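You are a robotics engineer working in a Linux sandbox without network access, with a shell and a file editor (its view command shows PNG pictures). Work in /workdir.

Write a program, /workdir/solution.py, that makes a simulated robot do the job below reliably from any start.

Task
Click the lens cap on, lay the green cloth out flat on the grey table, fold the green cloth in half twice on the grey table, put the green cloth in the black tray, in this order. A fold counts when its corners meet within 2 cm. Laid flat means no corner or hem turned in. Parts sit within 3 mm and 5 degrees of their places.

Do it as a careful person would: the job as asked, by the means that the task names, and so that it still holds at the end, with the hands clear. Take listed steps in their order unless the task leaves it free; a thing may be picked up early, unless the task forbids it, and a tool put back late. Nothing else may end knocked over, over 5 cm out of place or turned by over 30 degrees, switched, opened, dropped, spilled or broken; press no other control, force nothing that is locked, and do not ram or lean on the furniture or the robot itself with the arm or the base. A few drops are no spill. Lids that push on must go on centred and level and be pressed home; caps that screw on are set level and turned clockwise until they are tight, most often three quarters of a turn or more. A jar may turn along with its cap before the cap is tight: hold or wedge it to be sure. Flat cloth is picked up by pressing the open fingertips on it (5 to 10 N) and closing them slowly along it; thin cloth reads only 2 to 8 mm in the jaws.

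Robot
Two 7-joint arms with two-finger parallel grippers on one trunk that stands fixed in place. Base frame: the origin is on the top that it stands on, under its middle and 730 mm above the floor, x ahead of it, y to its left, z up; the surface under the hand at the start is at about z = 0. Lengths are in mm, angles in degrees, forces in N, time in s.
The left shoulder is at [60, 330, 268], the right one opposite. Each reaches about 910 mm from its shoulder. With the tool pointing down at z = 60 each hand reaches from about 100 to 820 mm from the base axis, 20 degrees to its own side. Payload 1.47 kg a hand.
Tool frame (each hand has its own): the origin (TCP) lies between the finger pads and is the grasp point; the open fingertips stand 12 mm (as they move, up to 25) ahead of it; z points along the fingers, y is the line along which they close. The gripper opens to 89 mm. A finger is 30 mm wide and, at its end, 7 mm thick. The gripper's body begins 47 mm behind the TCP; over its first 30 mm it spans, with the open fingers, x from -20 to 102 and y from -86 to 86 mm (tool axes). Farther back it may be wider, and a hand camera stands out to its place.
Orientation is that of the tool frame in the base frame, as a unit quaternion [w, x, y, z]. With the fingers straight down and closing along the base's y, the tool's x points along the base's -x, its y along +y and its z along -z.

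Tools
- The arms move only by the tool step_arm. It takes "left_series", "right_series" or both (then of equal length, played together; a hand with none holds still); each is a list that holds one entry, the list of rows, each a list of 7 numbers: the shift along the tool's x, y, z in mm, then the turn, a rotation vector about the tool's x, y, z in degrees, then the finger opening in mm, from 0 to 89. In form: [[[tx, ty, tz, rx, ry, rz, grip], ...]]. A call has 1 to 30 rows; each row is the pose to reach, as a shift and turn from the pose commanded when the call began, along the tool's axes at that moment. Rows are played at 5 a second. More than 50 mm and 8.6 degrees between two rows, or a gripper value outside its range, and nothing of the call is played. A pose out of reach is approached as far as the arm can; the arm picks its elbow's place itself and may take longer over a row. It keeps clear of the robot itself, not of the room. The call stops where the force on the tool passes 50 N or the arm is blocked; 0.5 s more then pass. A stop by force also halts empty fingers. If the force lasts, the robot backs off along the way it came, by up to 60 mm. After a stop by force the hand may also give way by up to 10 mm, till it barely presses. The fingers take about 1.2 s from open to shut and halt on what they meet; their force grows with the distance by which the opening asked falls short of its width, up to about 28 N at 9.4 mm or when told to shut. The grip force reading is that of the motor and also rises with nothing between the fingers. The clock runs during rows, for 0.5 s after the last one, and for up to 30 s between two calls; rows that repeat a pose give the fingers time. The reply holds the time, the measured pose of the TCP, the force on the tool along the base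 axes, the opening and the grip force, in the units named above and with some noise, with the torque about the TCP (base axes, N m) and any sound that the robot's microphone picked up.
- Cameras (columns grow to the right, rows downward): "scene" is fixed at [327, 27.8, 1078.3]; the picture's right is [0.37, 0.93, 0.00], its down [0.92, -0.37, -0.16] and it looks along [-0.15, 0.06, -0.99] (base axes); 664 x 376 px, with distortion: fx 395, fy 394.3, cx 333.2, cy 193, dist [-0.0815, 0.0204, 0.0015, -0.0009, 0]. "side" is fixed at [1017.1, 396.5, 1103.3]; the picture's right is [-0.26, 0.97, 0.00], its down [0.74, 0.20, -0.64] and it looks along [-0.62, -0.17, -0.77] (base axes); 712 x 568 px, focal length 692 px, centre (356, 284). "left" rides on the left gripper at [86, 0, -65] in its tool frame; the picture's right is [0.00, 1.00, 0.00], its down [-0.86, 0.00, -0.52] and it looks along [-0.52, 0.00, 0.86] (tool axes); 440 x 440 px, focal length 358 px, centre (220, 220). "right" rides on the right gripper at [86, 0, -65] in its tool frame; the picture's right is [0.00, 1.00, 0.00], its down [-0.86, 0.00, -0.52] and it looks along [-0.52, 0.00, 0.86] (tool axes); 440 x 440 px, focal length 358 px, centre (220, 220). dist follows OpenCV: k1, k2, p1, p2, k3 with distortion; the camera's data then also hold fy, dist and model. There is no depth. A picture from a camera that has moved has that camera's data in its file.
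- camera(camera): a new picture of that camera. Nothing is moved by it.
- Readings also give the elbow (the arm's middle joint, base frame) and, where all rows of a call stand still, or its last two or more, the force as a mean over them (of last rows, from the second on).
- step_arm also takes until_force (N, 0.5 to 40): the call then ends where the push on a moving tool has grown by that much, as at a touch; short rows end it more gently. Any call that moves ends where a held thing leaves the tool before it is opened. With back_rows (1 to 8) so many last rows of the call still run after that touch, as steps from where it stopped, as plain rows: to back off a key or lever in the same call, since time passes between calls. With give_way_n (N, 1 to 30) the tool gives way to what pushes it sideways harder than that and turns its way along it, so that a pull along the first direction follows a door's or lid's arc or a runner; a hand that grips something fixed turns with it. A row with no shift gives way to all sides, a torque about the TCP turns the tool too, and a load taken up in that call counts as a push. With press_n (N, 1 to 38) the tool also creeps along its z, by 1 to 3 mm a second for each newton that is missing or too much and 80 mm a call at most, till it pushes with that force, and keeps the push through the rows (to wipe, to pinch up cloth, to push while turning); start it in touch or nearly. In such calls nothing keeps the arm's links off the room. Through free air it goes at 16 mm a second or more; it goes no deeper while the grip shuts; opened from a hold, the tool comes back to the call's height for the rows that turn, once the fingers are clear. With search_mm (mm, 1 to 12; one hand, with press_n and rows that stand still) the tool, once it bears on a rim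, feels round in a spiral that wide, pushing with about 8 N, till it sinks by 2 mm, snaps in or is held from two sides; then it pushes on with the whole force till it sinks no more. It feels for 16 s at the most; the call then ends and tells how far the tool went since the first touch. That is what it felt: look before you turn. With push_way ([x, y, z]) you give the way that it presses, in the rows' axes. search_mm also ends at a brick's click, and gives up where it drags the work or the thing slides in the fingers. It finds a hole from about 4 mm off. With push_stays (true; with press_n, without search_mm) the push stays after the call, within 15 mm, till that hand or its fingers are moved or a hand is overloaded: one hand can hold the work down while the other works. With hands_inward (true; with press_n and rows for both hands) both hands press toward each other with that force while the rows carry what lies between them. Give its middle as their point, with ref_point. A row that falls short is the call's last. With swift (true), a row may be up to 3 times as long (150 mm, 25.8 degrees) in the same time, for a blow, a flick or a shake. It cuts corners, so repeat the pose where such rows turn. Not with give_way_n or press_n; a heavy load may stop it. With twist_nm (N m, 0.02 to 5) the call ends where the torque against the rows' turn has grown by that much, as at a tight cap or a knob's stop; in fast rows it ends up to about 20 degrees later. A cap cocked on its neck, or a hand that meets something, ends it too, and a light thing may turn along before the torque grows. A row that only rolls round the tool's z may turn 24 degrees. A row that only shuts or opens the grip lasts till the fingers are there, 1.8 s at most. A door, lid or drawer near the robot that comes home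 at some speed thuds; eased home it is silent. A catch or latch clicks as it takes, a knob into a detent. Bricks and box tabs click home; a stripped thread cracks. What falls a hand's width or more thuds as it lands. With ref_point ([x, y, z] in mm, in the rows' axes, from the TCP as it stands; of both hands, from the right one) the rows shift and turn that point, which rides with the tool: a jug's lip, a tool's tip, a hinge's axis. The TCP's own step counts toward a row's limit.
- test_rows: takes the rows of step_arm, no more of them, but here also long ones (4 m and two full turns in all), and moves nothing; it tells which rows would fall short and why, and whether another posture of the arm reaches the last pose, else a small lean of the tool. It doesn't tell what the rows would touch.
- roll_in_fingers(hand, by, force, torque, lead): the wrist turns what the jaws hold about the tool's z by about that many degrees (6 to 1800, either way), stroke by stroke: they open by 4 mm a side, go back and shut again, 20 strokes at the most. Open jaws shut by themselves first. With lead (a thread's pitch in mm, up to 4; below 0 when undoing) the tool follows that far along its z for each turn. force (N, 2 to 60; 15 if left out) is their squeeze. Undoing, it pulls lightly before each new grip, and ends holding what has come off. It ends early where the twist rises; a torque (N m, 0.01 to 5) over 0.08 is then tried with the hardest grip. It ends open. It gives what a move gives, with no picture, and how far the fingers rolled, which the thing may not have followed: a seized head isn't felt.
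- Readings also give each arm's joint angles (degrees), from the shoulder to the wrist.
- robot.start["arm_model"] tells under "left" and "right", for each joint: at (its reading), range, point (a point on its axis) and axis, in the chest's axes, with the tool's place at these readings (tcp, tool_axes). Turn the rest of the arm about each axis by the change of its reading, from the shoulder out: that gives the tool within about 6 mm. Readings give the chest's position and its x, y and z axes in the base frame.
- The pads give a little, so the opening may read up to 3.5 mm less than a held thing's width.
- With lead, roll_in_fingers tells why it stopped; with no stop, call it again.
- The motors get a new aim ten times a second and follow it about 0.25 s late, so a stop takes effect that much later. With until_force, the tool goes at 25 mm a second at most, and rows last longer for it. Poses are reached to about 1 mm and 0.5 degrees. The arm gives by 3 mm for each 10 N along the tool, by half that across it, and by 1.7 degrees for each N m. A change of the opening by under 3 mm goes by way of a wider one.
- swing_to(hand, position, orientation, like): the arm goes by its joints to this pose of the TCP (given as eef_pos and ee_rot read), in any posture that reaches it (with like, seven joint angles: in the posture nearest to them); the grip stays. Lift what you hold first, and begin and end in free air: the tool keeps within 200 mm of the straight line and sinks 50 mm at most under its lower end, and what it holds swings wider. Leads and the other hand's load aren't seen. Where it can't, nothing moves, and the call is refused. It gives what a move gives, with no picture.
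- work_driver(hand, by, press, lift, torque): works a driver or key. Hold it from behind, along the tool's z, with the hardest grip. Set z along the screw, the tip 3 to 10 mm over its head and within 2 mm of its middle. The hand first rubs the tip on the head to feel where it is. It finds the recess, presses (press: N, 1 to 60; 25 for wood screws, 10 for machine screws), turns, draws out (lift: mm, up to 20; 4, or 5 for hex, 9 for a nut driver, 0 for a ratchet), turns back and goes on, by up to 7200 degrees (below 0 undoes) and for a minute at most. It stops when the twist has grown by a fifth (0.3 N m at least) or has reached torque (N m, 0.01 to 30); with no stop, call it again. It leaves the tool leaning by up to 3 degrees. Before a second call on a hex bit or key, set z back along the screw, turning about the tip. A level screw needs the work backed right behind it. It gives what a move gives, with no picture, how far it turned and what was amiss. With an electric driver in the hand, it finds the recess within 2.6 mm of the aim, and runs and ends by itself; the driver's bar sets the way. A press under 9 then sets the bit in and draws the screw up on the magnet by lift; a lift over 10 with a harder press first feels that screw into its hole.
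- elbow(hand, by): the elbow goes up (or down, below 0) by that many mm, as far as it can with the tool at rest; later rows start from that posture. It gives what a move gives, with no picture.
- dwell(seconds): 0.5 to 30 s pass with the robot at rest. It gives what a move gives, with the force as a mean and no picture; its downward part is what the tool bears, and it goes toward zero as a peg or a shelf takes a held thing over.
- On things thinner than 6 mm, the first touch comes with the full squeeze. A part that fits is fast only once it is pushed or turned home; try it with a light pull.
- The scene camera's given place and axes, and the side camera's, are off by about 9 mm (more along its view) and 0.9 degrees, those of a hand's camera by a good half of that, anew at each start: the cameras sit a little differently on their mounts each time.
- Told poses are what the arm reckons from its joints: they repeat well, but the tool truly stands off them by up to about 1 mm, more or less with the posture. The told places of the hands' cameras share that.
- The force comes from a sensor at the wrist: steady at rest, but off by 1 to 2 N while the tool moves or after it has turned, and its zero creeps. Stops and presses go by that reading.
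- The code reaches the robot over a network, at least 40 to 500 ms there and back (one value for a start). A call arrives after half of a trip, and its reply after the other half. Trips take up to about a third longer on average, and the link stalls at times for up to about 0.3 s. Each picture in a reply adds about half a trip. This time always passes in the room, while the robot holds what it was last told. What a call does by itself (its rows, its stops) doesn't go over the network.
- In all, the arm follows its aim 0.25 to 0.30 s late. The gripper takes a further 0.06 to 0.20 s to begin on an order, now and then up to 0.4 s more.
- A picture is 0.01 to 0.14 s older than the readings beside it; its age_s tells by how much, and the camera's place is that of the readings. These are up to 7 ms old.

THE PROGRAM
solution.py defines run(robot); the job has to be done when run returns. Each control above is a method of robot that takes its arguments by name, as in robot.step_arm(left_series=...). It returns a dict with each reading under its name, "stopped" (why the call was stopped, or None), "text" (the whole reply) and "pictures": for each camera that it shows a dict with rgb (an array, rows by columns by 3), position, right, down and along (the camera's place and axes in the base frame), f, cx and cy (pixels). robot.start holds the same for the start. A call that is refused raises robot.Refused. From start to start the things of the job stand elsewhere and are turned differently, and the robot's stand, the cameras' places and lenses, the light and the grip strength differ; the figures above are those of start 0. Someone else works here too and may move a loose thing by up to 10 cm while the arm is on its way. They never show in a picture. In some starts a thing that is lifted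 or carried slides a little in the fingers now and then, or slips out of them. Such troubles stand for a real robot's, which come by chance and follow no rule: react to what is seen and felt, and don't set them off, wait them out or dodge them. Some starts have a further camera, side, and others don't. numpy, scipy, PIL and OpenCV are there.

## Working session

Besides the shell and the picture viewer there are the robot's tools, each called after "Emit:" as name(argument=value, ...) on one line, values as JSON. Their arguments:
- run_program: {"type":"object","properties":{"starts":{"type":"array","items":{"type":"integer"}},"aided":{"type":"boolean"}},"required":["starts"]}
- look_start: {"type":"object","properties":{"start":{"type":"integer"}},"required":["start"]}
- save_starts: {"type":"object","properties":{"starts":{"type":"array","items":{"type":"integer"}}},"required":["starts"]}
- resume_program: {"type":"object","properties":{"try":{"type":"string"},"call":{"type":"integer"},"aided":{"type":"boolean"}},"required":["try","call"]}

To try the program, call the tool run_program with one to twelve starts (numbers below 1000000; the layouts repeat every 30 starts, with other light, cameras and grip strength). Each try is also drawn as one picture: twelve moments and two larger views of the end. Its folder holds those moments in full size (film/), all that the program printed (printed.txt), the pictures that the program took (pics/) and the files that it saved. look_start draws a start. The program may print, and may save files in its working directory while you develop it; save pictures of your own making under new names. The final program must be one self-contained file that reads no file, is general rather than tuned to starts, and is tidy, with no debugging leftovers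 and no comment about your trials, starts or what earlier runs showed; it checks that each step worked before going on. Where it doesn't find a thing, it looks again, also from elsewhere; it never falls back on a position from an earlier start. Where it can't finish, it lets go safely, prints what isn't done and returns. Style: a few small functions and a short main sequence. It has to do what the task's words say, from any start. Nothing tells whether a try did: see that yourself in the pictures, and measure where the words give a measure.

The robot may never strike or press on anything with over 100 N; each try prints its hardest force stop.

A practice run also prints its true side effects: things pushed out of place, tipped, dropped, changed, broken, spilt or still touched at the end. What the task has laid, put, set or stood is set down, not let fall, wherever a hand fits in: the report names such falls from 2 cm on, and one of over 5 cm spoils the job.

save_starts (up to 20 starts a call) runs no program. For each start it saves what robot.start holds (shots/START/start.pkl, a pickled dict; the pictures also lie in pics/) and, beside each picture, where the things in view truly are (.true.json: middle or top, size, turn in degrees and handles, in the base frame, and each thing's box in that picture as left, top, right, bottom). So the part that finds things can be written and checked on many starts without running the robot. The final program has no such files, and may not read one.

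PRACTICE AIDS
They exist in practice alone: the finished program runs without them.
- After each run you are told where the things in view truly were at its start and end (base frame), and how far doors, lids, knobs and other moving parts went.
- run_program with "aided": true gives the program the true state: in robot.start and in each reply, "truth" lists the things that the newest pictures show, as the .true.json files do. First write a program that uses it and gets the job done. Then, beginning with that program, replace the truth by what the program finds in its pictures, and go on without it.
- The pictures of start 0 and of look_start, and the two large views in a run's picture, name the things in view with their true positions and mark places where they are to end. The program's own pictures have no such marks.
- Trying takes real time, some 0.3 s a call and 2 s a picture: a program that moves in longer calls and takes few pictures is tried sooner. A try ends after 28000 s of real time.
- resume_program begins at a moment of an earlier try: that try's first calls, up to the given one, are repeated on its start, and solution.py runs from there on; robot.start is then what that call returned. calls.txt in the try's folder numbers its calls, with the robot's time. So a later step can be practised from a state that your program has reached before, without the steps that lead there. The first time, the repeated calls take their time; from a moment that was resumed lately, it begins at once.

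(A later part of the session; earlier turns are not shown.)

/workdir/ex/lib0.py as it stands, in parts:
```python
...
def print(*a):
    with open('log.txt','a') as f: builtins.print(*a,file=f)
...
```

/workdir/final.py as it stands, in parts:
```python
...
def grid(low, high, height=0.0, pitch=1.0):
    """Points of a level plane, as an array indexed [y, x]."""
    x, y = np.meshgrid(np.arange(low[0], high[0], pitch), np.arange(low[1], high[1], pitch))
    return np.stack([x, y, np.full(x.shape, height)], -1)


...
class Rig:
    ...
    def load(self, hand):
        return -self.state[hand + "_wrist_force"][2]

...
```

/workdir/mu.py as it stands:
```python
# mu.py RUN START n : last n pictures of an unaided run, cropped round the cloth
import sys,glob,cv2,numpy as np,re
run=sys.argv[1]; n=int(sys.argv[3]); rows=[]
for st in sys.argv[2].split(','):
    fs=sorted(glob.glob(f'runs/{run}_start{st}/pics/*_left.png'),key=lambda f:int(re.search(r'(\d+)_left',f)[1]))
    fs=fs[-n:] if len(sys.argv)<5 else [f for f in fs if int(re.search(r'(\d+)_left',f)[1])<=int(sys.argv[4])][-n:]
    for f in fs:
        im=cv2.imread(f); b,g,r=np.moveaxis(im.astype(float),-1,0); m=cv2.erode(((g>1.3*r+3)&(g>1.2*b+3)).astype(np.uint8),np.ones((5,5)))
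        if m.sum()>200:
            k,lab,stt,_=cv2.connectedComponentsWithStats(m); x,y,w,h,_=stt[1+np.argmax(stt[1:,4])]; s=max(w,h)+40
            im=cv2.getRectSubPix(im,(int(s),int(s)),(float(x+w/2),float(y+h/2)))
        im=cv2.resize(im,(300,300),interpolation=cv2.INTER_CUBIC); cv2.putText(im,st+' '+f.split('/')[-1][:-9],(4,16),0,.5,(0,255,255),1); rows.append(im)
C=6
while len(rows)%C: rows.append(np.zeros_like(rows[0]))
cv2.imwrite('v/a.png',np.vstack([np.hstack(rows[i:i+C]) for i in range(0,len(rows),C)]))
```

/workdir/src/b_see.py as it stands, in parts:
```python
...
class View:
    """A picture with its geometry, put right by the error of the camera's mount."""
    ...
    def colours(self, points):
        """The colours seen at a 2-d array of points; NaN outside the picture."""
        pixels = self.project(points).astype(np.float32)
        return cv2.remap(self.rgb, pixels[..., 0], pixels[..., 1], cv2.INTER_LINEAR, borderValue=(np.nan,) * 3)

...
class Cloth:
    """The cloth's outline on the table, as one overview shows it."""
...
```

Emit:
run_program(starts=[144,145,146,147,148,149,150,151,152,153,154,155])

```text
start 144: the program ran to its end; ended at 804 s after 343 calls; force stops 0; side effects: none; picture: runs/053_start144/film.png
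truly, at the start (base frame, mm): camera lens middle [191.0, 210.0, 30.0], turned -158.0 degrees; lens cap middle [259.0, 287.0, 8.0], turned -47.0 degrees; green cloth middle [445.0, 235.0, 26.0], its own corners [[373.0, 209.0, 5.0], [441.0, 260.0, 5.0], [582.0, 275.0, 1.0], [383.0, 246.0, 8.0]], 20% lying open; grey table top [-7.0, 35.0, 0.0], turned 45.0 degrees; cloth tray top [438.0, 167.0, 4.0], turned 44.0 degrees; black tray middle [438.0, 167.0, 15.0], turned 44.0 degrees
truly, at the end (base frame, mm): camera lens middle [192.0, 209.0, 30.0], turned -158.0 degrees; lens cap middle [192.0, 209.0, 60.0], turned -107.0 degrees; green cloth middle [449.0, 186.0, 9.0], its own corners [[450.0, 87.0, 15.0], [451.0, 88.0, 5.0], [448.0, 85.0, 9.0], [445.0, 83.0, 11.0]], 26% lying open; grey table top [-7.0, 35.0, 0.0], turned 45.0 degrees; cloth tray top [433.0, 169.0, 4.0], turned 45.0 degrees
Trying again: the cloth didn't come along

start 145: the program ran to its end; ended at 453 s after 219 calls; force stops 0; side effects: none; picture: runs/053_start145/film.png
truly, at the start (base frame, mm): camera lens middle [147.0, 192.0, 30.0], turned -52.0 degrees; lens cap middle [243.0, 460.0, 8.0], turned 150.0 degrees; green cloth middle [447.0, 243.0, 23.0], its own corners [[376.0, 218.0, 5.0], [460.0, 253.0, 5.0], [592.0, 284.0, 32.0], [372.0, 281.0, 5.0]], 26% lying open; grey table top [-7.0, 35.0, 0.0], turned 45.0 degrees; cloth tray top [410.0, 279.0, 4.0], turned 49.0 degrees; black tray middle [410.0, 279.0, 15.0], turned 49.0 degrees
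truly, at the end (base frame, mm): camera lens middle [148.0, 192.0, 30.0], turned -52.0 degrees; lens cap middle [148.0, 192.0, 60.0], turned 57.0 degrees; green cloth middle [424.0, 296.0, 9.0], its own corners [[431.0, 194.0, 16.0], [429.0, 194.0, 8.0], [433.0, 198.0, 5.0], [419.0, 204.0, 14.0]], 25% lying open; grey table top [-7.0, 35.0, 0.0], turned 45.0 degrees; cloth tray top [410.0, 279.0, 4.0], turned 49.0 degrees
Trying again: the cloth didn't come along

start 146: the program ran to its end; ended at 441 s after 220 calls; force stops 0; side effects: none; picture: runs/053_start146/film.png
truly, at the start (base frame, mm): camera lens middle [177.0, 300.0, 30.0], turned 140.0 degrees; lens cap middle [280.0, 427.0, 8.0], turned 42.0 degrees; green cloth middle [445.0, 240.0, 24.0], its own corners [[374.0, 210.0, 5.0], [454.0, 249.0, 5.0], [589.0, 261.0, 25.0], [371.0, 279.0, 5.0]], 26% lying open; grey table top [-7.0, 35.0, 0.0], turned 45.0 degrees; cloth tray top [448.0, 193.0, 4.0], turned 44.0 degrees; black tray middle [448.0, 193.0, 15.0], turned 44.0 degrees
truly, at the end (base frame, mm): camera lens middle [176.0, 300.0, 30.0], turned 140.0 degrees; lens cap middle [176.0, 300.0, 60.0], turned 21.0 degrees; green cloth middle [455.0, 212.0, 8.0], its own corners [[462.0, 109.0, 11.0], [459.0, 108.0, 9.0], [456.0, 106.0, 6.0], [457.0, 107.0, 5.0]], 26% lying open; grey table top [-7.0, 35.0, 0.0], turned 45.0 degrees; cloth tray top [447.0, 193.0, 4.0], turned 45.0 degrees
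Trying again: the cap is not in the fingers

start 147: the program ran to its end; ended at 488 s after 232 calls; force stops 0; side effects: none; picture: runs/053_start147/film.png
truly, at the start (base frame, mm): camera lens middle [186.0, 375.0, 30.0], turned -44.0 degrees; lens cap middle [250.0, 484.0, 8.0], turned -128.0 degrees; green cloth middle [448.0, 235.0, 26.0], its own corners [[377.0, 219.0, 5.0], [451.0, 251.0, 5.0], [583.0, 247.0, 24.0], [389.0, 301.0, 5.0]], 22% lying open; grey table top [-7.0, 35.0, 0.0], turned 45.0 degrees; cloth tray top [426.0, 196.0, 4.0], turned 55.0 degrees; black tray middle [426.0, 196.0, 15.0], turned 55.0 degrees
truly, at the end (base frame, mm): camera lens middle [186.0, 375.0, 30.0], turned -44.0 degrees; lens cap middle [186.0, 375.0, 60.0], turned -148.0 degrees; green cloth middle [434.0, 217.0, 10.0], its own corners [[451.0, 112.0, 17.0], [450.0, 118.0, 10.0], [451.0, 115.0, 5.0], [456.0, 121.0, 18.0]], 26% lying open; grey table top [-7.0, 35.0, 0.0], turned 45.0 degrees; cloth tray top [425.0, 198.0, 4.0], turned 55.0 degrees

start 148: the program ran to its end; ended at 522 s after 255 calls; force stops 0; side effects: none; picture: runs/053_start148/film.png
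truly, at the start (base frame, mm): camera lens middle [233.0, 464.0, 30.0], turned 154.0 degrees; lens cap middle [121.0, 129.0, 8.0], turned 68.0 degrees; green cloth middle [450.0, 235.0, 26.0], its own corners [[374.0, 216.0, 5.0], [446.0, 257.0, 5.0], [588.0, 270.0, 1.0], [388.0, 270.0, 6.0]], 21% lying open; grey table top [-7.0, 35.0, 0.0], turned 45.0 degrees; black tray middle [411.0, 211.0, 15.0], turned 39.0 degrees
truly, at the end (base frame, mm): camera lens middle [234.0, 464.0, 30.0], turned 154.0 degrees; lens cap middle [234.0, 464.0, 60.0], turned 175.0 degrees; green cloth middle [422.0, 229.0, 10.0], its own corners [[413.0, 125.0, 9.0], [407.0, 128.0, 10.0], [415.0, 125.0, 9.0], [418.0, 129.0, 11.0]], 26% lying open; grey table top [-7.0, 35.0, 0.0], turned 45.0 degrees; cloth tray top [407.0, 211.0, 4.0], turned 39.0 degrees

start 149: the program ran to its end; ended at 580 s after 288 calls; force stops 0; side effects: none; picture: runs/053_start149/film.png
truly, at the start (base frame, mm): camera lens middle [180.0, 253.0, 30.0], turned -90.0 degrees; lens cap middle [314.0, 382.0, 8.0], turned 72.0 degrees; green cloth middle [447.0, 239.0, 24.0], its own corners [[377.0, 219.0, 5.0], [452.0, 251.0, 5.0], [584.0, 245.0, 31.0], [379.0, 303.0, 5.0]], 25% lying open; grey table top [-7.0, 35.0, 0.0], turned 45.0 degrees; cloth tray top [437.0, 202.0, 4.0], turned 43.0 degrees; black tray middle [437.0, 202.0, 15.0], turned 43.0 degrees
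truly, at the end (base frame, mm): camera lens middle [180.0, 253.0, 30.0], turned -90.0 degrees; lens cap middle [180.0, 253.0, 60.0], turned 28.0 degrees; green cloth middle [441.0, 224.0, 9.0], its own corners [[439.0, 125.0, 14.0], [435.0, 121.0, 12.0], [430.0, 134.0, 11.0], [427.0, 129.0, 7.0]], 26% lying open; grey table top [-7.0, 35.0, 0.0], turned 45.0 degrees; cloth tray top [428.0, 203.0, 4.0], turned 43.0 degrees
Trying again: the cloth didn't come along
Trying again: the cloth didn't come along

start 150: the program ran to its end; ended at 1193 s after 551 calls; force stops 0; side effects: none; picture: runs/053_start150/film.png
truly, at the start (base frame, mm): camera lens middle [180.0, 265.0, 30.0], turned -104.0 degrees; lens cap middle [254.0, 322.0, 8.0], turned -72.0 degrees; green cloth middle [444.0, 239.0, 26.0], its own corners [[374.0, 211.0, 5.0], [444.0, 258.0, 5.0], [586.0, 252.0, 34.0], [368.0, 276.0, 5.0]], 26% lying open; cloth tray top [439.0, 202.0, 4.0], turned 44.0 degrees; black tray middle [439.0, 202.0, 15.0], turned 44.0 degrees
truly, at the end (base frame, mm): camera lens middle [180.0, 265.0, 30.0], turned -104.0 degrees; lens cap middle [180.0, 265.0, 60.0], turned -113.0 degrees; green cloth middle [448.0, 214.0, 8.0], its own corners [[457.0, 110.0, 17.0], [455.0, 111.0, 17.0], [456.0, 114.0, 21.0], [464.0, 109.0, 5.0]], 26% lying open; grey table top [-7.0, 35.0, 0.0], turned 45.0 degrees; cloth tray top [437.0, 201.0, 4.0], turned 44.0 degrees
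Trying again: the hem is not flat in the fingers
Trying again: the hem is not flat in the fingers
Trying again: the hem is not flat in the fingers
Trying again: the cloth didn't come along

start 151: the program ran to its end; ended at 437 s after 226 calls; force stops 0; side effects: none; picture: runs/053_start151/film.png
truly, at the start (base frame, mm): camera lens middle [204.0, 321.0, 30.0], turned 68.0 degrees; lens cap middle [204.0, 513.0, 8.0], turned -152.0 degrees; green cloth middle [443.0, 241.0, 24.0], its own corners [[376.0, 219.0, 5.0], [454.0, 250.0, 5.0], [584.0, 273.0, 1.0], [360.0, 304.0, 5.0]], 27% lying open; grey table top [-7.0, 35.0, 0.0], turned 45.0 degrees; cloth tray top [409.0, 209.0, 4.0], turned 40.0 degrees; black tray middle [409.0, 209.0, 15.0], turned 40.0 degrees
truly, at the end (base frame, mm): camera lens middle [204.0, 322.0, 30.0], turned 68.0 degrees; lens cap middle [204.0, 322.0, 60.0], turned 175.0 degrees; green cloth middle [420.0, 227.0, 9.0], its own corners [[405.0, 123.0, 10.0], [405.0, 125.0, 7.0], [403.0, 127.0, 5.0], [410.0, 131.0, 11.0]], 25% lying open; grey table top [-7.0, 35.0, 0.0], turned 45.0 degrees; cloth tray top [404.0, 211.0, 4.0], turned 40.0 degrees
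Trying again: the cap is not in the fingers
Trying again: the cloth didn't come along

start 152: the program ran to its end; ended at 562 s after 257 calls; force stops 0; side effects: none; picture: runs/053_start152/film.png
truly, at the start (base frame, mm): camera lens middle [137.0, 234.0, 30.0], turned 94.0 degrees; lens cap middle [374.0, 421.0, 8.0], turned -143.0 degrees; green cloth middle [446.0, 238.0, 25.0], its own corners [[374.0, 217.0, 5.0], [443.0, 260.0, 5.0], [596.0, 261.0, 5.0], [385.0, 235.0, 5.0]], 25% lying open; grey table top [-7.0, 35.0, 0.0], turned 45.0 degrees; cloth tray top [472.0, 227.0, 4.0], turned 45.0 degrees; black tray middle [472.0, 227.0, 15.0], turned 45.0 degrees
truly, at the end (base frame, mm): camera lens middle [137.0, 234.0, 30.0], turned 94.0 degrees; lens cap middle [137.0, 234.0, 60.0], turned 149.0 degrees; green cloth middle [483.0, 245.0, 10.0], its own corners [[481.0, 143.0, 5.0], [482.0, 142.0, 6.0], [484.0, 140.0, 12.0], [481.0, 147.0, 15.0]], 26% lying open; grey table top [-7.0, 35.0, 0.0], turned 45.0 degrees; cloth tray top [471.0, 228.0, 4.0], turned 45.0 degrees
Trying again: the cloth didn't come along
Trying again: the cloth didn't come along

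start 153: the program ran to its end; ended at 623 s after 314 calls; force stops 0; side effects: none; picture: runs/053_start153/film.png
truly, at the start (base frame, mm): camera lens middle [186.0, 83.0, 30.0], turned -47.0 degrees; lens cap middle [314.0, 503.0, 8.0], turned -145.0 degrees; green cloth middle [449.0, 235.0, 25.0], its own corners [[372.0, 208.0, 5.0], [446.0, 255.0, 5.0], [590.0, 257.0, 29.0], [398.0, 262.0, 5.0]], 22% lying open; cloth tray top [438.0, 199.0, 4.0], turned 44.0 degrees; black tray middle [438.0, 199.0, 15.0], turned 44.0 degrees
truly, at the end (base frame, mm): camera lens middle [186.0, 84.0, 30.0], turned -47.0 degrees; lens cap middle [186.0, 84.0, 60.0], turned 117.0 degrees; green cloth middle [443.0, 219.0, 10.0], its own corners [[441.0, 114.0, 9.0], [442.0, 112.0, 14.0], [445.0, 115.0, 21.0], [440.0, 114.0, 5.0]], 25% lying open; grey table top [-7.0, 35.0, 0.0], turned 45.0 degrees; cloth tray top [436.0, 202.0, 4.0], turned 44.0 degrees
Trying again: the cloth didn't come along
Trying again: the cloth didn't come along

start 154: the program ran to its end; ended at 668 s after 290 calls; force stops 0; side effects: none; picture: runs/053_start154/film.png
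truly, at the start (base frame, mm): camera lens middle [246.0, 433.0, 30.0], turned 69.0 degrees; lens cap middle [188.0, 297.0, 8.0], turned 32.0 degrees; green cloth middle [453.0, 235.0, 29.0], its own corners [[377.0, 220.0, 5.0], [459.0, 240.0, 5.0], [584.0, 263.0, 1.0], [407.0, 258.0, 23.0]], 19% lying open; grey table top [-7.0, 35.0, 0.0], turned 45.0 degrees; cloth tray top [370.0, 137.0, 4.0], turned 52.0 degrees; black tray middle [370.0, 137.0, 15.0], turned 52.0 degrees
truly, at the end (base frame, mm): camera lens middle [244.0, 432.0, 30.0], turned 70.0 degrees; lens cap middle [244.0, 432.0, 60.0], turned 56.0 degrees; green cloth middle [378.0, 167.0, 11.0], its own corners [[392.0, 63.0, 8.0], [375.0, 62.0, 7.0], [384.0, 59.0, 5.0], [391.0, 66.0, 12.0]], 26% lying open; grey table top [-7.0, 35.0, 0.0], turned 45.0 degrees; cloth tray top [369.0, 140.0, 4.0], turned 52.0 degrees
Trying again: the cloth didn't come along
Trying again: the cloth didn't come along
Trying again: the hem is not flat in the fingers

start 155: the program ran to its end; ended at 582 s after 285 calls; force stops 0; side effects: none; picture: runs/053_start155/film.png
truly, at the start (base frame, mm): camera lens middle [199.0, 173.0, 30.0], turned 38.0 degrees; lens cap middle [167.0, 408.0, 8.0], turned -7.0 degrees; green cloth middle [444.0, 237.0, 26.0], its own corners [[377.0, 218.0, 5.0], [452.0, 251.0, 5.0], [596.0, 280.0, 37.0], [368.0, 246.0, 5.0]], 26% lying open; grey table top [-7.0, 35.0, 0.0], turned 45.0 degrees; cloth tray top [436.0, 221.0, 4.0], turned 51.0 degrees; black tray middle [436.0, 221.0, 15.0], turned 51.0 degrees
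truly, at the end (base frame, mm): camera lens middle [198.0, 174.0, 30.0], turned 38.0 degrees; lens cap middle [198.0, 174.0, 60.0], turned -92.0 degrees; green cloth middle [441.0, 238.0, 8.0], its own corners [[460.0, 141.0, 19.0], [453.0, 137.0, 11.0], [458.0, 135.0, 10.0], [460.0, 132.0, 9.0]], 26% lying open; grey table top [-7.0, 35.0, 0.0], turned 45.0 degrees; cloth tray top [434.0, 222.0, 4.0], turned 51.0 degrees
Trying again: the cloth didn't come along
Trying again: the cloth didn't come along
```

```bash
cd /workdir && ls runs/053_start155 && cat > uv.py <<'EOF'
# per start: flat, fold 1, fold 2, end pictures
import sys,glob,json,re,cv2,numpy as np,final as S
F=S.Rotation.from_euler('z',-45,degrees=True)
run=sys.argv[1]; cols=[]
for st in sys.argv[2].split(','):
    fs=sorted(glob.glob(f'runs/{run}_start{st}/pics/*_left.png'),key=lambda f:int(re.search(r'(\d+)_left',f)[1]))[-26:]
    C=[]
    for f in fs:
        p=json.load(open(f[:-3]+'json')); p['rgb']=cv2.imread(f)[...,::-1]; v=S.View(p,F,np.zeros(6))
        try: C.append((f,v,S.Cloth(v,4)))
        except S.Setback: pass
    sp=[c.spread for *_,c in C]
    last=max(i for i,s in enumerate(sp) if s>0.85)
    flat=max(i for i in range(last+1) if sp[i]>0.9 and C[i][2].outline[:,1].min()>-338)
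    f2=next(i for i in range(last+1,len(C)) if sp[i]<0.35)
    col=[]
    for i,half in ((flat,190),(last+1,190),(f2,115),(len(C)-1,165)):
        f,v,c=C[i]; im=np.nan_to_num(v.colours(S.grid(c.middle-half,c.middle+half,4,half/160)))[::-1,:,::-1].astype(np.uint8)[:320,:320].copy()
        cv2.putText(im,st+' '+f.split('/')[-1][:-9],(4,16),0,.5,(0,255,255),1); col.append(im)
    cols.append(np.vstack(col))
cv2.imwrite(sys.argv[3],np.hstack(cols))
EOF
python3 uv.py 053 144,145,146,147,148,149 v/a.png; python3 uv.py 053 150,151,152,153,154,155 v/b.png
```

```text
calls.txt
film
film.png
pics
printed.txt
solution.py
```

View /workdir/v/a.png

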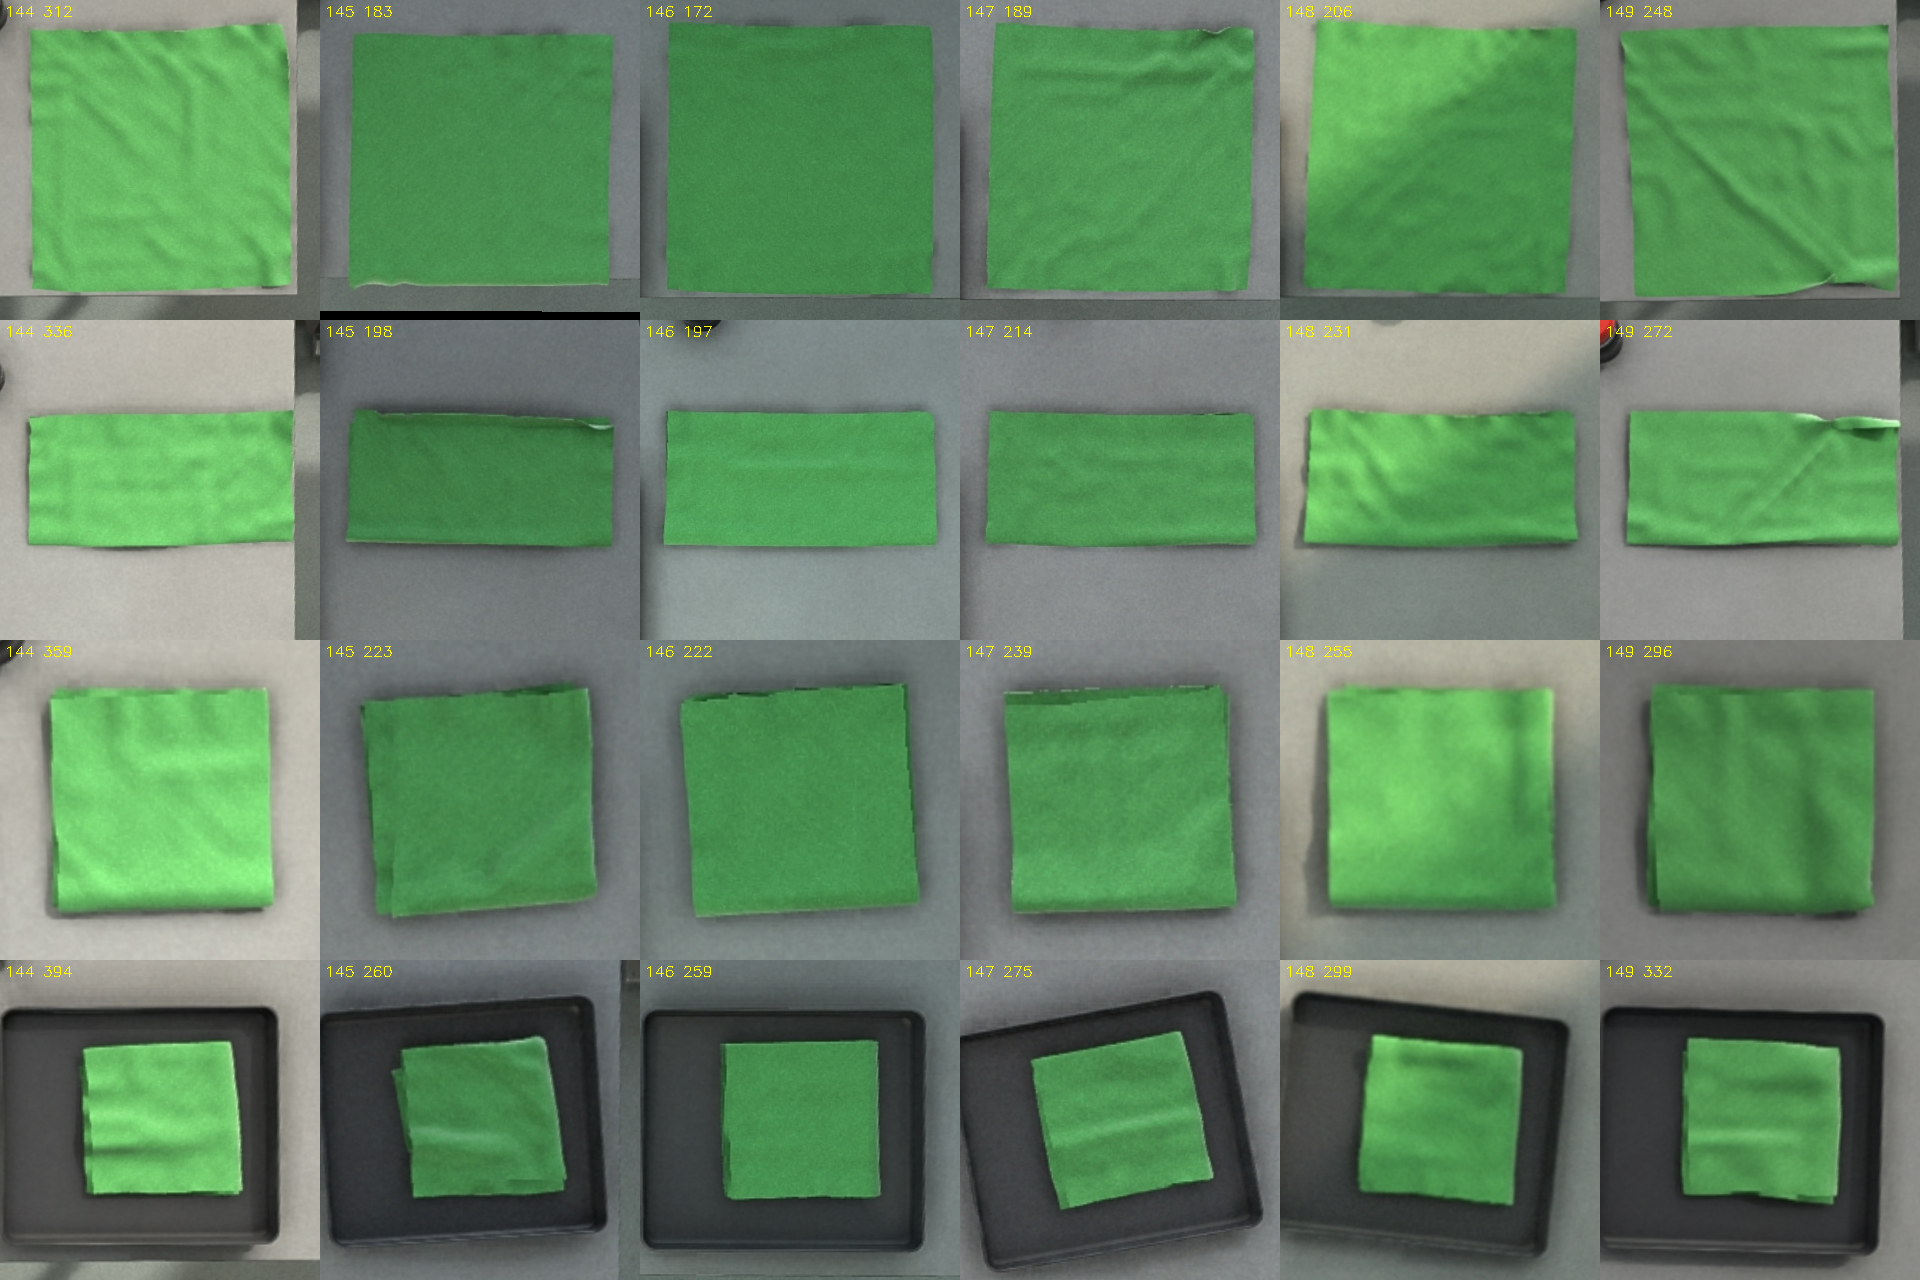

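View /workdir/v/b.png

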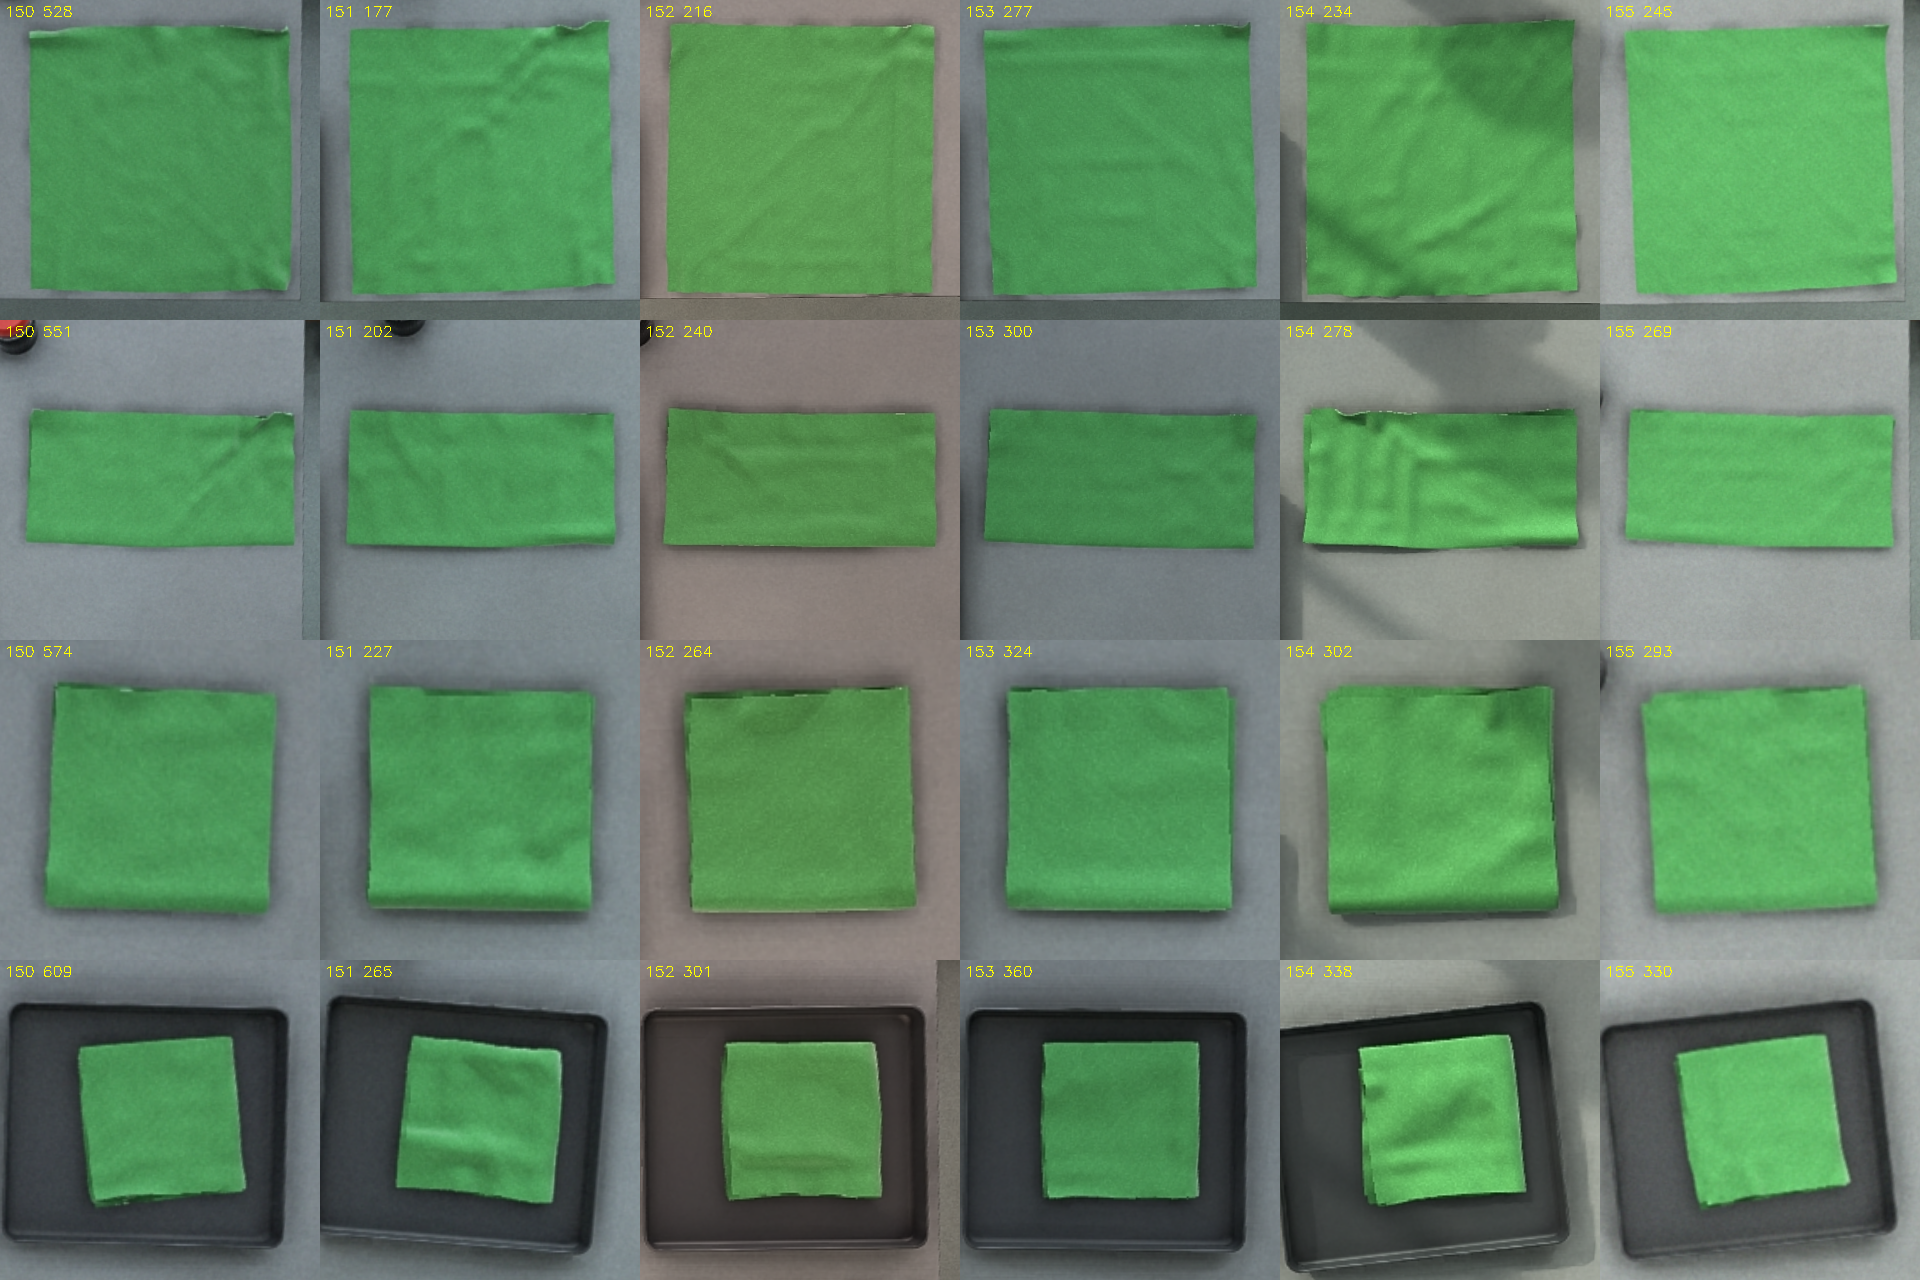

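```bash
cd /workdir && cat > us.py <<'EOF'
import sys,glob
for run in sys.argv[1:]:
  for d in sorted(glob.glob(f'runs/{run}_start*')):
    n=open(d+'/printed.txt').read().count("cloth didn't come")
    if not n: continue
    print(d,n); seg=[]; t0=0; k=0
    for l in open(d+'/calls.txt'):
        p=l.split()
        if len(p)<4: continue
        t=float(p[1]); name=p[3]
        if name=='camera':
            if sum(s!='S' for s in seg)>5 and t>70:
                k+=1
                if k<9: print('   ',p[0],' '.join(seg))
            seg=[]
        else: seg.append('S' if name=='swing_to' else f'{t-t0:.0f}')
        t0=t
EOF
python3 us.py 053 | head -90; grep -h -B4 "Trying again: the cloth didn" runs/0{39,40,44}_*/log.txt | grep -B2 "Trying" | cut -c1-150 | head -60
```

```text
runs/053_start144 1
    45 2 2 2 1 2 2 2 2 1 1 3
    56 5 3 2 4 2 2 S
    71 4 2 2 8 1 1 5 6 2 1 1 S 2
    84 5 2 2 2 2 2 2 1 1 S S 2
    98 5 2 2 8 1 1 4 6 2 1 1 S 2
    113 5 2 2 3 1 2 3 3 6 2 2 S S 2
    128 5 2 2 2 1 2 3 4 6 2 2 S S 2
    143 5 2 2 2 1 2 4 2 6 2 2 S S 2
runs/053_start145 1
    56 4 2 2 5 1 1 S
    71 4 2 2 8 1 2 3 6 2 1 1 S 2
    84 5 2 2 2 1 2 2 1 1 S S 2
    99 4 2 2 2 1 2 4 4 6 2 1 S S 2
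    114 4 2 2 2 1 2 4 2 6 2 2 S S 2
    139 3 2 2 2 1 4 1 6 3 5 2 2 2 1 2 2 2 2 2 S S 2
    150 3 2 2 1 2 S S 2
    163 4 1 6 6 2 2 2 1 1 S S 2
runs/053_start149 2
    56 4 2 2 4 1 1 S
    71 4 2 2 8 1 2 4 6 2 1 1 S 1
    84 5 1 2 2 1 2 2 1 1 S S 2
    98 4 2 2 8 1 2 4 6 2 1 1 S 2
    111 4 2 2 2 1 1 1 1 1 S S 2
    126 5 2 2 2 1 1 4 4 5 1 1 S S 2
    141 4 2 2 2 2 2 4 2 6 2 1 S S 2
    164 4 1 2 2 2 4 1 6 3 5 2 2 2 1 1 1 2 2 2 S S 2
runs/053_start150 1
    56 4 2 2 4 1 1 S
    72 4 2 2 8 1 2 4 1 6 2 1 S S 2
    95 5 2 2 3 2 4 1 6 3 5 2 2 2 1 1 2 2 1 2 S S 2
    113 4 2 2 2 1 4 1 6 2 1 1 1 S S 2
    136 4 2 2 1 2 4 2 6 3 5 2 2 2 1 1 2 2 2 2 S S 2
    154 4 2 2 2 2 4 2 6 2 1 1 1 S S 2
    164 4 2 2 2 2 1 S S 2
    182 4 2 2 2 2 4 2 6 2 1 1 2 S S 2
runs/053_start151 1
    64 2 2 2 1 2 2 2 2 1 1 2
    75 4 2 1 4 1 1 S
    90 4 2 2 7 1 1 4 6 1 1 1 S 1
    106 4 1 2 2 2 2 3 4 5 2 1 1 S S 2
    122 4 1 2 1 2 1 1 3 1 6 1 1 S S 2
    145 4 2 2 2 2 4 2 5 3 5 3 2 2 2 2 2 2 1 1 S S 2
    156 4 2 2 1 1 S S 2
    169 5 2 6 6 2 2 2 1 2 S S 2
runs/053_start152 2
    54 5 2 2 5 1 1 S
    67 4 2 2 8 1 1 2 1 1 S 2
    81 5 2 2 8 1 2 5 6 2 1 1 S 2
    96 5 2 2 2 1 1 3 2 6 2 1 S S 2
    109 5 2 2 2 1 2 2 1 1 S S 2
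    124 5 2 2 2 2 1 3 2 6 2 2 S S 2
    139 4 2 2 2 1 1 3 1 6 2 2 S S 2
    154 5 2 2 2 1 2 3 2 6 2 1 S S 2
runs/053_start153 2
    58 4 2 1 4 1 1 S
    73 4 1 2 8 1 1 6 6 1 1 1 S 1
    88 5 1 2 2 1 2 4 2 6 1 1 S S 2
    111 4 2 2 3 2 4 2 5 3 5 2 2 2 1 1 1 2 1 2 S S 2
    136 4 2 2 1 1 4 1 5 4 6 2 2 2 1 2 1 2 1 2 S S 2
    147 4 2 2 1 2 S S 2
    158 4 1 6 6 1 1 1 S S 2
    171 4 1 2 2 1 2 1 1 1 S S 2
runs/053_start154 2
    43 2 2 2 1 2 2 2 1 2
    54 4 2 2 4 2 2 S
    68 4 2 2 2 2 2 2 1 1 S S 2
    81 4 2 2 2 1 2 2 1 1 S S 2
    95 4 2 2 4 1 1 5 7 2 2 1 S 2
    110 5 2 2 2 1 2 5 2 7 2 2 S S 2
    125 5 2 2 2 1 2 4 2 6 2 2 S S 2
    148 5 2 2 2 2 5 2 6 3 6 3 2 2 1 2 2 2 2 2 S S 2
runs/053_start155 2
    58 4 2 1 4 1 1 S
    73 5 2 2 8 1 1 6 6 1 1 1 S 2
    86 5 1 2 2 1 2 2 2 2 S S 2
    101 4 2 2 2 2 1 4 4 6 2 1 S S 3
    116 5 2 2 2 1 2 3 1 6 1 2 S S 2
    129 5 2 2 2 1 1 1 1 1 S S 2
    144 4 2 2 2 1 1 4 1 6 2 1 S S 2
    159 4 2 2 2 1 2 4 1 6 1 1 S S 2
151 [1314s t=295.7] left [296.7, -95.3, 56.9] F [0.6, -0.1, -0.1] T [0.04, 0.08, 0.0] gap 1.9 27.3 q [-3, -21, 50, 164, 30, 33, 97] E [194, 210, 554] 
151 [1314s t=295.7] right [389.2, -241.5, 54.2] F [-0.4, 0.7, 0.3] T [-0.11, -0.06, 0.0] gap 0.0 22.8 q [31, 35, 20, 100, -16, 47, -19] E [16, -309, 4
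# Trying again: the cloth didn't come along
--
180 [1581s t=380.0] left [201.2, -284.8, 60.8] F [0.4, -0.5, 0.1] T [0.09, 0.04, 0.01] gap 0.0 22.5 q [45, 17, 9, 125, -4, 38, -35] E [267, 54, 532] 
180 [1581s t=380.0] right [93.0, -168.8, 61.9] F [0.4, -0.4, 0.0] T [0.04, 0.04, 0.0] gap 2.7 27.6 q [-3, -41, 77, 158, 56, 49, 117] E [-274, -106, 49
# Trying again: the cloth didn't come along
--
192 [1680s t=402.6] left [188.8, -170.4, 32.6] F [0.1, -1.0, 2.9] T [0.11, 0.02, 0.01] gap 0.0 22.6 q [43, 5, 15, 150, -4, 25, -26] E [265, 114, 555] 
193 [1688s t=403.6] left [189.1, -168.9, 60.7] F [0.5, -0.5, 0.0] T [0.08, 0.05, 0.01] gap 0.0 22.7 q [42, 0, 16, 149, 0, 31, -29] E [263, 142, 561] 
# Trying again: the cloth didn't come along
--
77 [406s t=143.8] left [578.3, -56.1, 56.5] F [0.1, -0.2, -0.4] T [0.06, 0.05, -0.02] gap 4.0 21.2 q [19, 4, -24, 145, 4, 31, -18] E [325, 139, 557] 
77 [406s t=143.8] right [425.5, -166.5, 54.5] F [-0.2, 0.1, 0.1] T [0.0, 0.0, 0.0] gap 0.0 17.7 q [36, 44, 25, 86, -21, 54, 77] E [49, -291, 445] 
# Trying again: the cloth didn't come along
--
105 [703s t=202.8] left [583.5, -84.0, 54.7] F [-0.0, -0.1, -0.1] T [0.02, -0.01, 0.0] gap 2.8 6.2 q [28, 9, -30, 140, 8, 32, -59] E [328, 113, 551] 
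105 [703s t=202.8] right [378.1, -64.4, 55.2] F [0.1, -0.4, 0.2] T [0.05, 0.01, 0.02] gap 0.8 22.0 q [38, 44, 34, 92, -28, 54, 132] E [45, -274, 451] 
# Trying again: the cloth didn't come along
--
89 [668s t=180.5] left [393.9, -85.1, 55.9] F [0.5, 0.1, -0.5] T [0.0, 0.08, -0.01] gap 0.0 21.0 q [6, -12, 18, 163, 8, 29, 59] E [255, 191, 565] 
89 [668s t=180.5] right [389.5, -244.7, 54.9] F [-0.1, 0.1, -0.2] T [-0.01, -0.01, -0.01] gap 2.4 25.5 q [30, 36, 22, 100, -17, 48, 16] E [16, -313, 4
# Trying again: the cloth didn't come along
--
84 [429s t=142.5] left [566.3, -70.4, 57.6] F [0.5, 0.4, 0.6] T [-0.05, 0.08, -0.01] gap 1.6 20.9 q [12, 4, -15, 145, 2, 31, 10] E [325, 140, 557] 
84 [429s t=142.5] right [436.5, -292.1, 53.1] F [-0.1, 0.0, 0.2] T [0.01, -0.04, -0.01] gap 0.0 17.1 q [29, 44, 19, 86, -16, 53, 38] E [43, -324, 446]
# Trying again: the cloth didn't come along
--
93 [706s t=168.2] left [591.8, -58.2, 28.2] F [0.3, -1.0, 3.3] T [0.0, 0.04, 0.01] gap 0.0 22.8 q [5, 10, -11, 143, 5, 26, 21] E [351, 117, 547] {'pre
94 [711s t=169.6] left [590.6, -56.9, 56.1] F [-0.0, -0.4, -0.3] T [0.06, 0.01, -0.01] gap 0.0 22.8 q [5, 6, -12, 143, 3, 32, 23] E [335, 137, 555] 
# Trying again: the cloth didn't come along
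--
65 [159s t=90.7] left [348.8, -242.3, 55.7] F [-0.1, 0.1, -0.7] T [-0.0, -0.01, 0.0] gap 0.0 13.3 q [31, 12, 4, 135, -1, 34, -4] E [298, 83, 545] 
65 [159s t=90.7] right [186.6, -257.2, 64.8] F [0.0, 0.0, -0.2] T [0.01, -0.0, -0.01] gap 2.4 21.8 q [0, 0, 48, 148, -1, 32, 89] E [-137, -274, 561] 
# Trying again: the cloth didn't come along
--
78 [217s t=111.9] left [339.0, -191.8, 55.7] F [-0.0, -0.6, -0.3] T [0.1, -0.0, 0.0] gap 0.0 17.8 q [30, 4, 6, 146, 0, 31, -2] E [289, 122, 557] 
78 [217s t=111.9] right [180.0, -214.2, 66.1] F [0.1, -0.1, -0.2] T [0.04, -0.0, 0.0] gap 7.6 13.7 q [-3, 0, 58, 148, 1, 32, 91] E [-141, -265, 561] 
# Trying again: the cloth didn't come along
--
79 [225s t=114.7] left [527.4, -79.6, 58.5] F [0.2, -0.1, 0.1] T [0.0, 0.03, 0.0] gap 0.5 27.1 q [16, 0, -13, 150, 0, 30, 7] E [311, 153, 561] 
79 [225s t=114.7] right [354.5, -282.3, 55.1] F [-0.0, -0.1, -0.1] T [0.01, -0.01, 0.0] gap 2.0 26.2 q [24, 30, 22, 110, -15, 44, 50] E [-8, -324, 499
# Trying again: the cloth didn't come along
--
92 [265s t=133.8] left [516.9, -85.7, 58.0] F [-0.0, -0.4, 0.0] T [0.05, 0.02, -0.01] gap 2.0 26.5 q [12, 0, -8, 150, 0, 30, 11] E [309, 153, 561] 
92 [265s t=133.8] right [373.2, -266.9, 55.4] F [0.0, 0.0, 0.3] T [-0.01, -0.01, -0.01] gap 0.0 19.5 q [27, 32, 22, 105, -16, 46, 50] E [3, -320, 489]
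# Trying again: the cloth didn't come along
--
105 [318s t=155.0] right [354.8, -265.9, 55.2] F [-0.1, -0.1, 0.2] T [-0.0, -0.03, -0.01] gap 0.0 22.2 q [25, 30, 23, 110, -16, 43, 55] E [-8, -320, 4
105  >> stopped in row 3 (right hand): the held thing left the tool; the commanded pose is now the measured one
# Trying again: the cloth didn't come along
--
132 [465s t=203.9] left [566.9, -47.9, 56.2] F [-0.1, -0.4, -0.1] T [0.03, -0.01, -0.01] gap 0.0 21.8 q [22, 2, -28, 148, 1, 30, -30] E [320, 149, 559
132 [465s t=203.9] right [351.1, -132.8, 56.3] F [-0.2, -0.2, -0.1] T [0.03, -0.06, -0.01] gap 2.8 27.4 q [32, 34, 31, 106, -24, 47, 98] E [11, -294, 
# Trying again: the cloth didn't come along
--
77 [262s t=121.8] left [562.4, -83.6, 59.6] F [-0.1, -0.1, -0.6] T [0.01, -0.01, 0.0] gap 6.8 22.7 q [24, 5, -25, 144, 4, 32, -37] E [322, 131, 556] 
77 [262s t=121.8] right [406.1, -115.8, 53.9] F [0.1, -0.3, -0.3] T [0.04, 0.01, 0.0] gap 0.0 23.2 q [38, 44, 28, 89, -24, 53, 107] E [47, -278, 448] 
# Trying again: the cloth didn't come along
--
```

View /workdir/runs/053_start151/film.png

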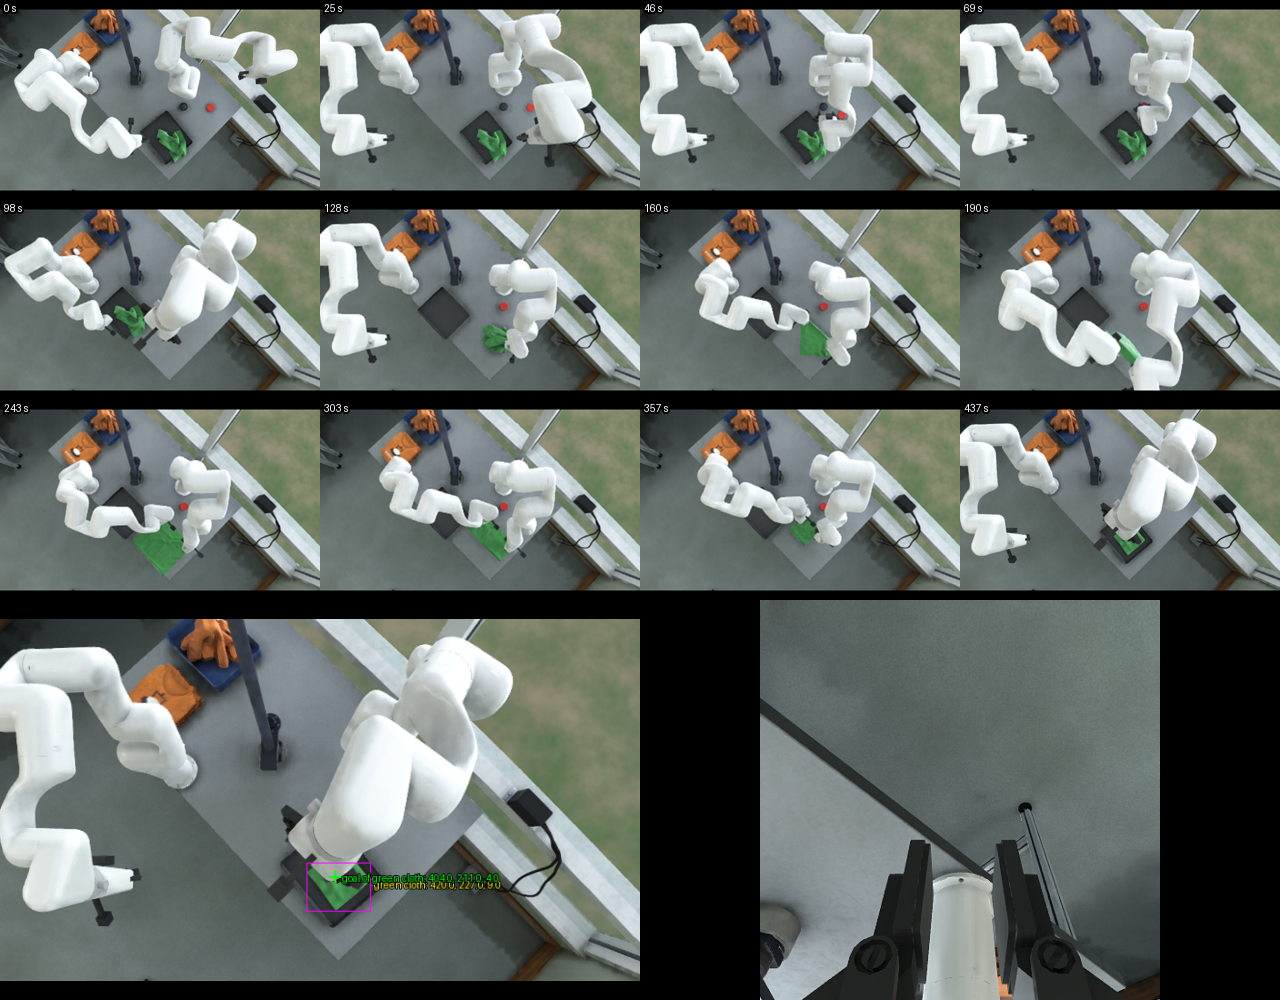

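```bash
cd /workdir && sed -i 's/if k<9: print/if 1: print/' us.py && python3 us.py 049 053 | awk '/^runs/{print; next} {print}' | grep -v "^    [0-9]* [45] [12] [12] [78] " | awk '/^runs/{print; next} {n=0; s=0; for(i=2;i<=NF && $i!="S";i++){n++; if($i>2 && i>2) s++}; if((n>=8 && n<=10 && s<=1) || $0 ~ /6 1 1 1 S|[1-5] 1 S [0-9]+ [0-9]/) print}' | head -80; ls runs/053_start153/pics | grep left.png | tr '\n' ' '; python3 mu.py 053 153 12 277
```

```text
runs/049_start132 1
    84 5 2 2 2 2 1 2 1 1 S S 2
runs/049_start133 2
    102 5 2 2 2 2 2 2 1 1 S S 2
    115 5 2 2 2 1 2 2 2 1 S S 2
runs/049_start137 1
    100 5 2 2 2 1 2 2 1 1 S S 2
runs/049_start140 2
    84 5 2 2 2 1 1 2 1 1 S S 2
runs/049_start143 1
runs/053_start144 1
    84 5 2 2 2 2 2 2 1 1 S S 2
runs/053_start145 1
    84 5 2 2 2 1 2 2 1 1 S S 2
runs/053_start149 2
    84 5 1 2 2 1 2 2 1 1 S S 2
    111 4 2 2 2 1 1 1 1 1 S S 2
runs/053_start150 1
    431 3 2 2 2 2 1 2 2 1 S S 2
runs/053_start151 1
runs/053_start152 2
    109 5 2 2 2 1 2 2 1 1 S S 2
runs/053_start153 2
    158 4 1 6 6 1 1 1 S S 2
    171 4 1 2 2 1 2 1 1 1 S S 2
runs/053_start154 2
    43 2 2 2 1 2 2 2 1 2
    68 4 2 2 2 2 2 2 1 1 S S 2
    81 4 2 2 2 1 2 2 1 1 S S 2
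runs/053_start155 2
    86 5 1 2 2 1 2 2 2 2 S S 2
    129 5 2 2 2 1 1 1 1 1 S S 2
000_left.png 004_left.png 006_left.png 008_left.png 011_left.png 013_left.png 016_left.png 018_left.png 021_left.png 023_left.png 026_left.png 030_left.png 038_left.png 040_left.png 042_left.png 057_left.png 060_left.png 070_left.png 071_left.png 090_left.png 109_left.png 137_left.png 139_left.png 166_left.png 168_left.png 178_left.png 191_left.png 205_left.png 222_left.png 239_left.png 264_left.png 266_left.png 275_left.png 277_left.png 286_left.png 300_left.png 310_left.png 324_left.png 326_left.png 335_left.png 351_left.png 352_left.png 360_left.png 
```

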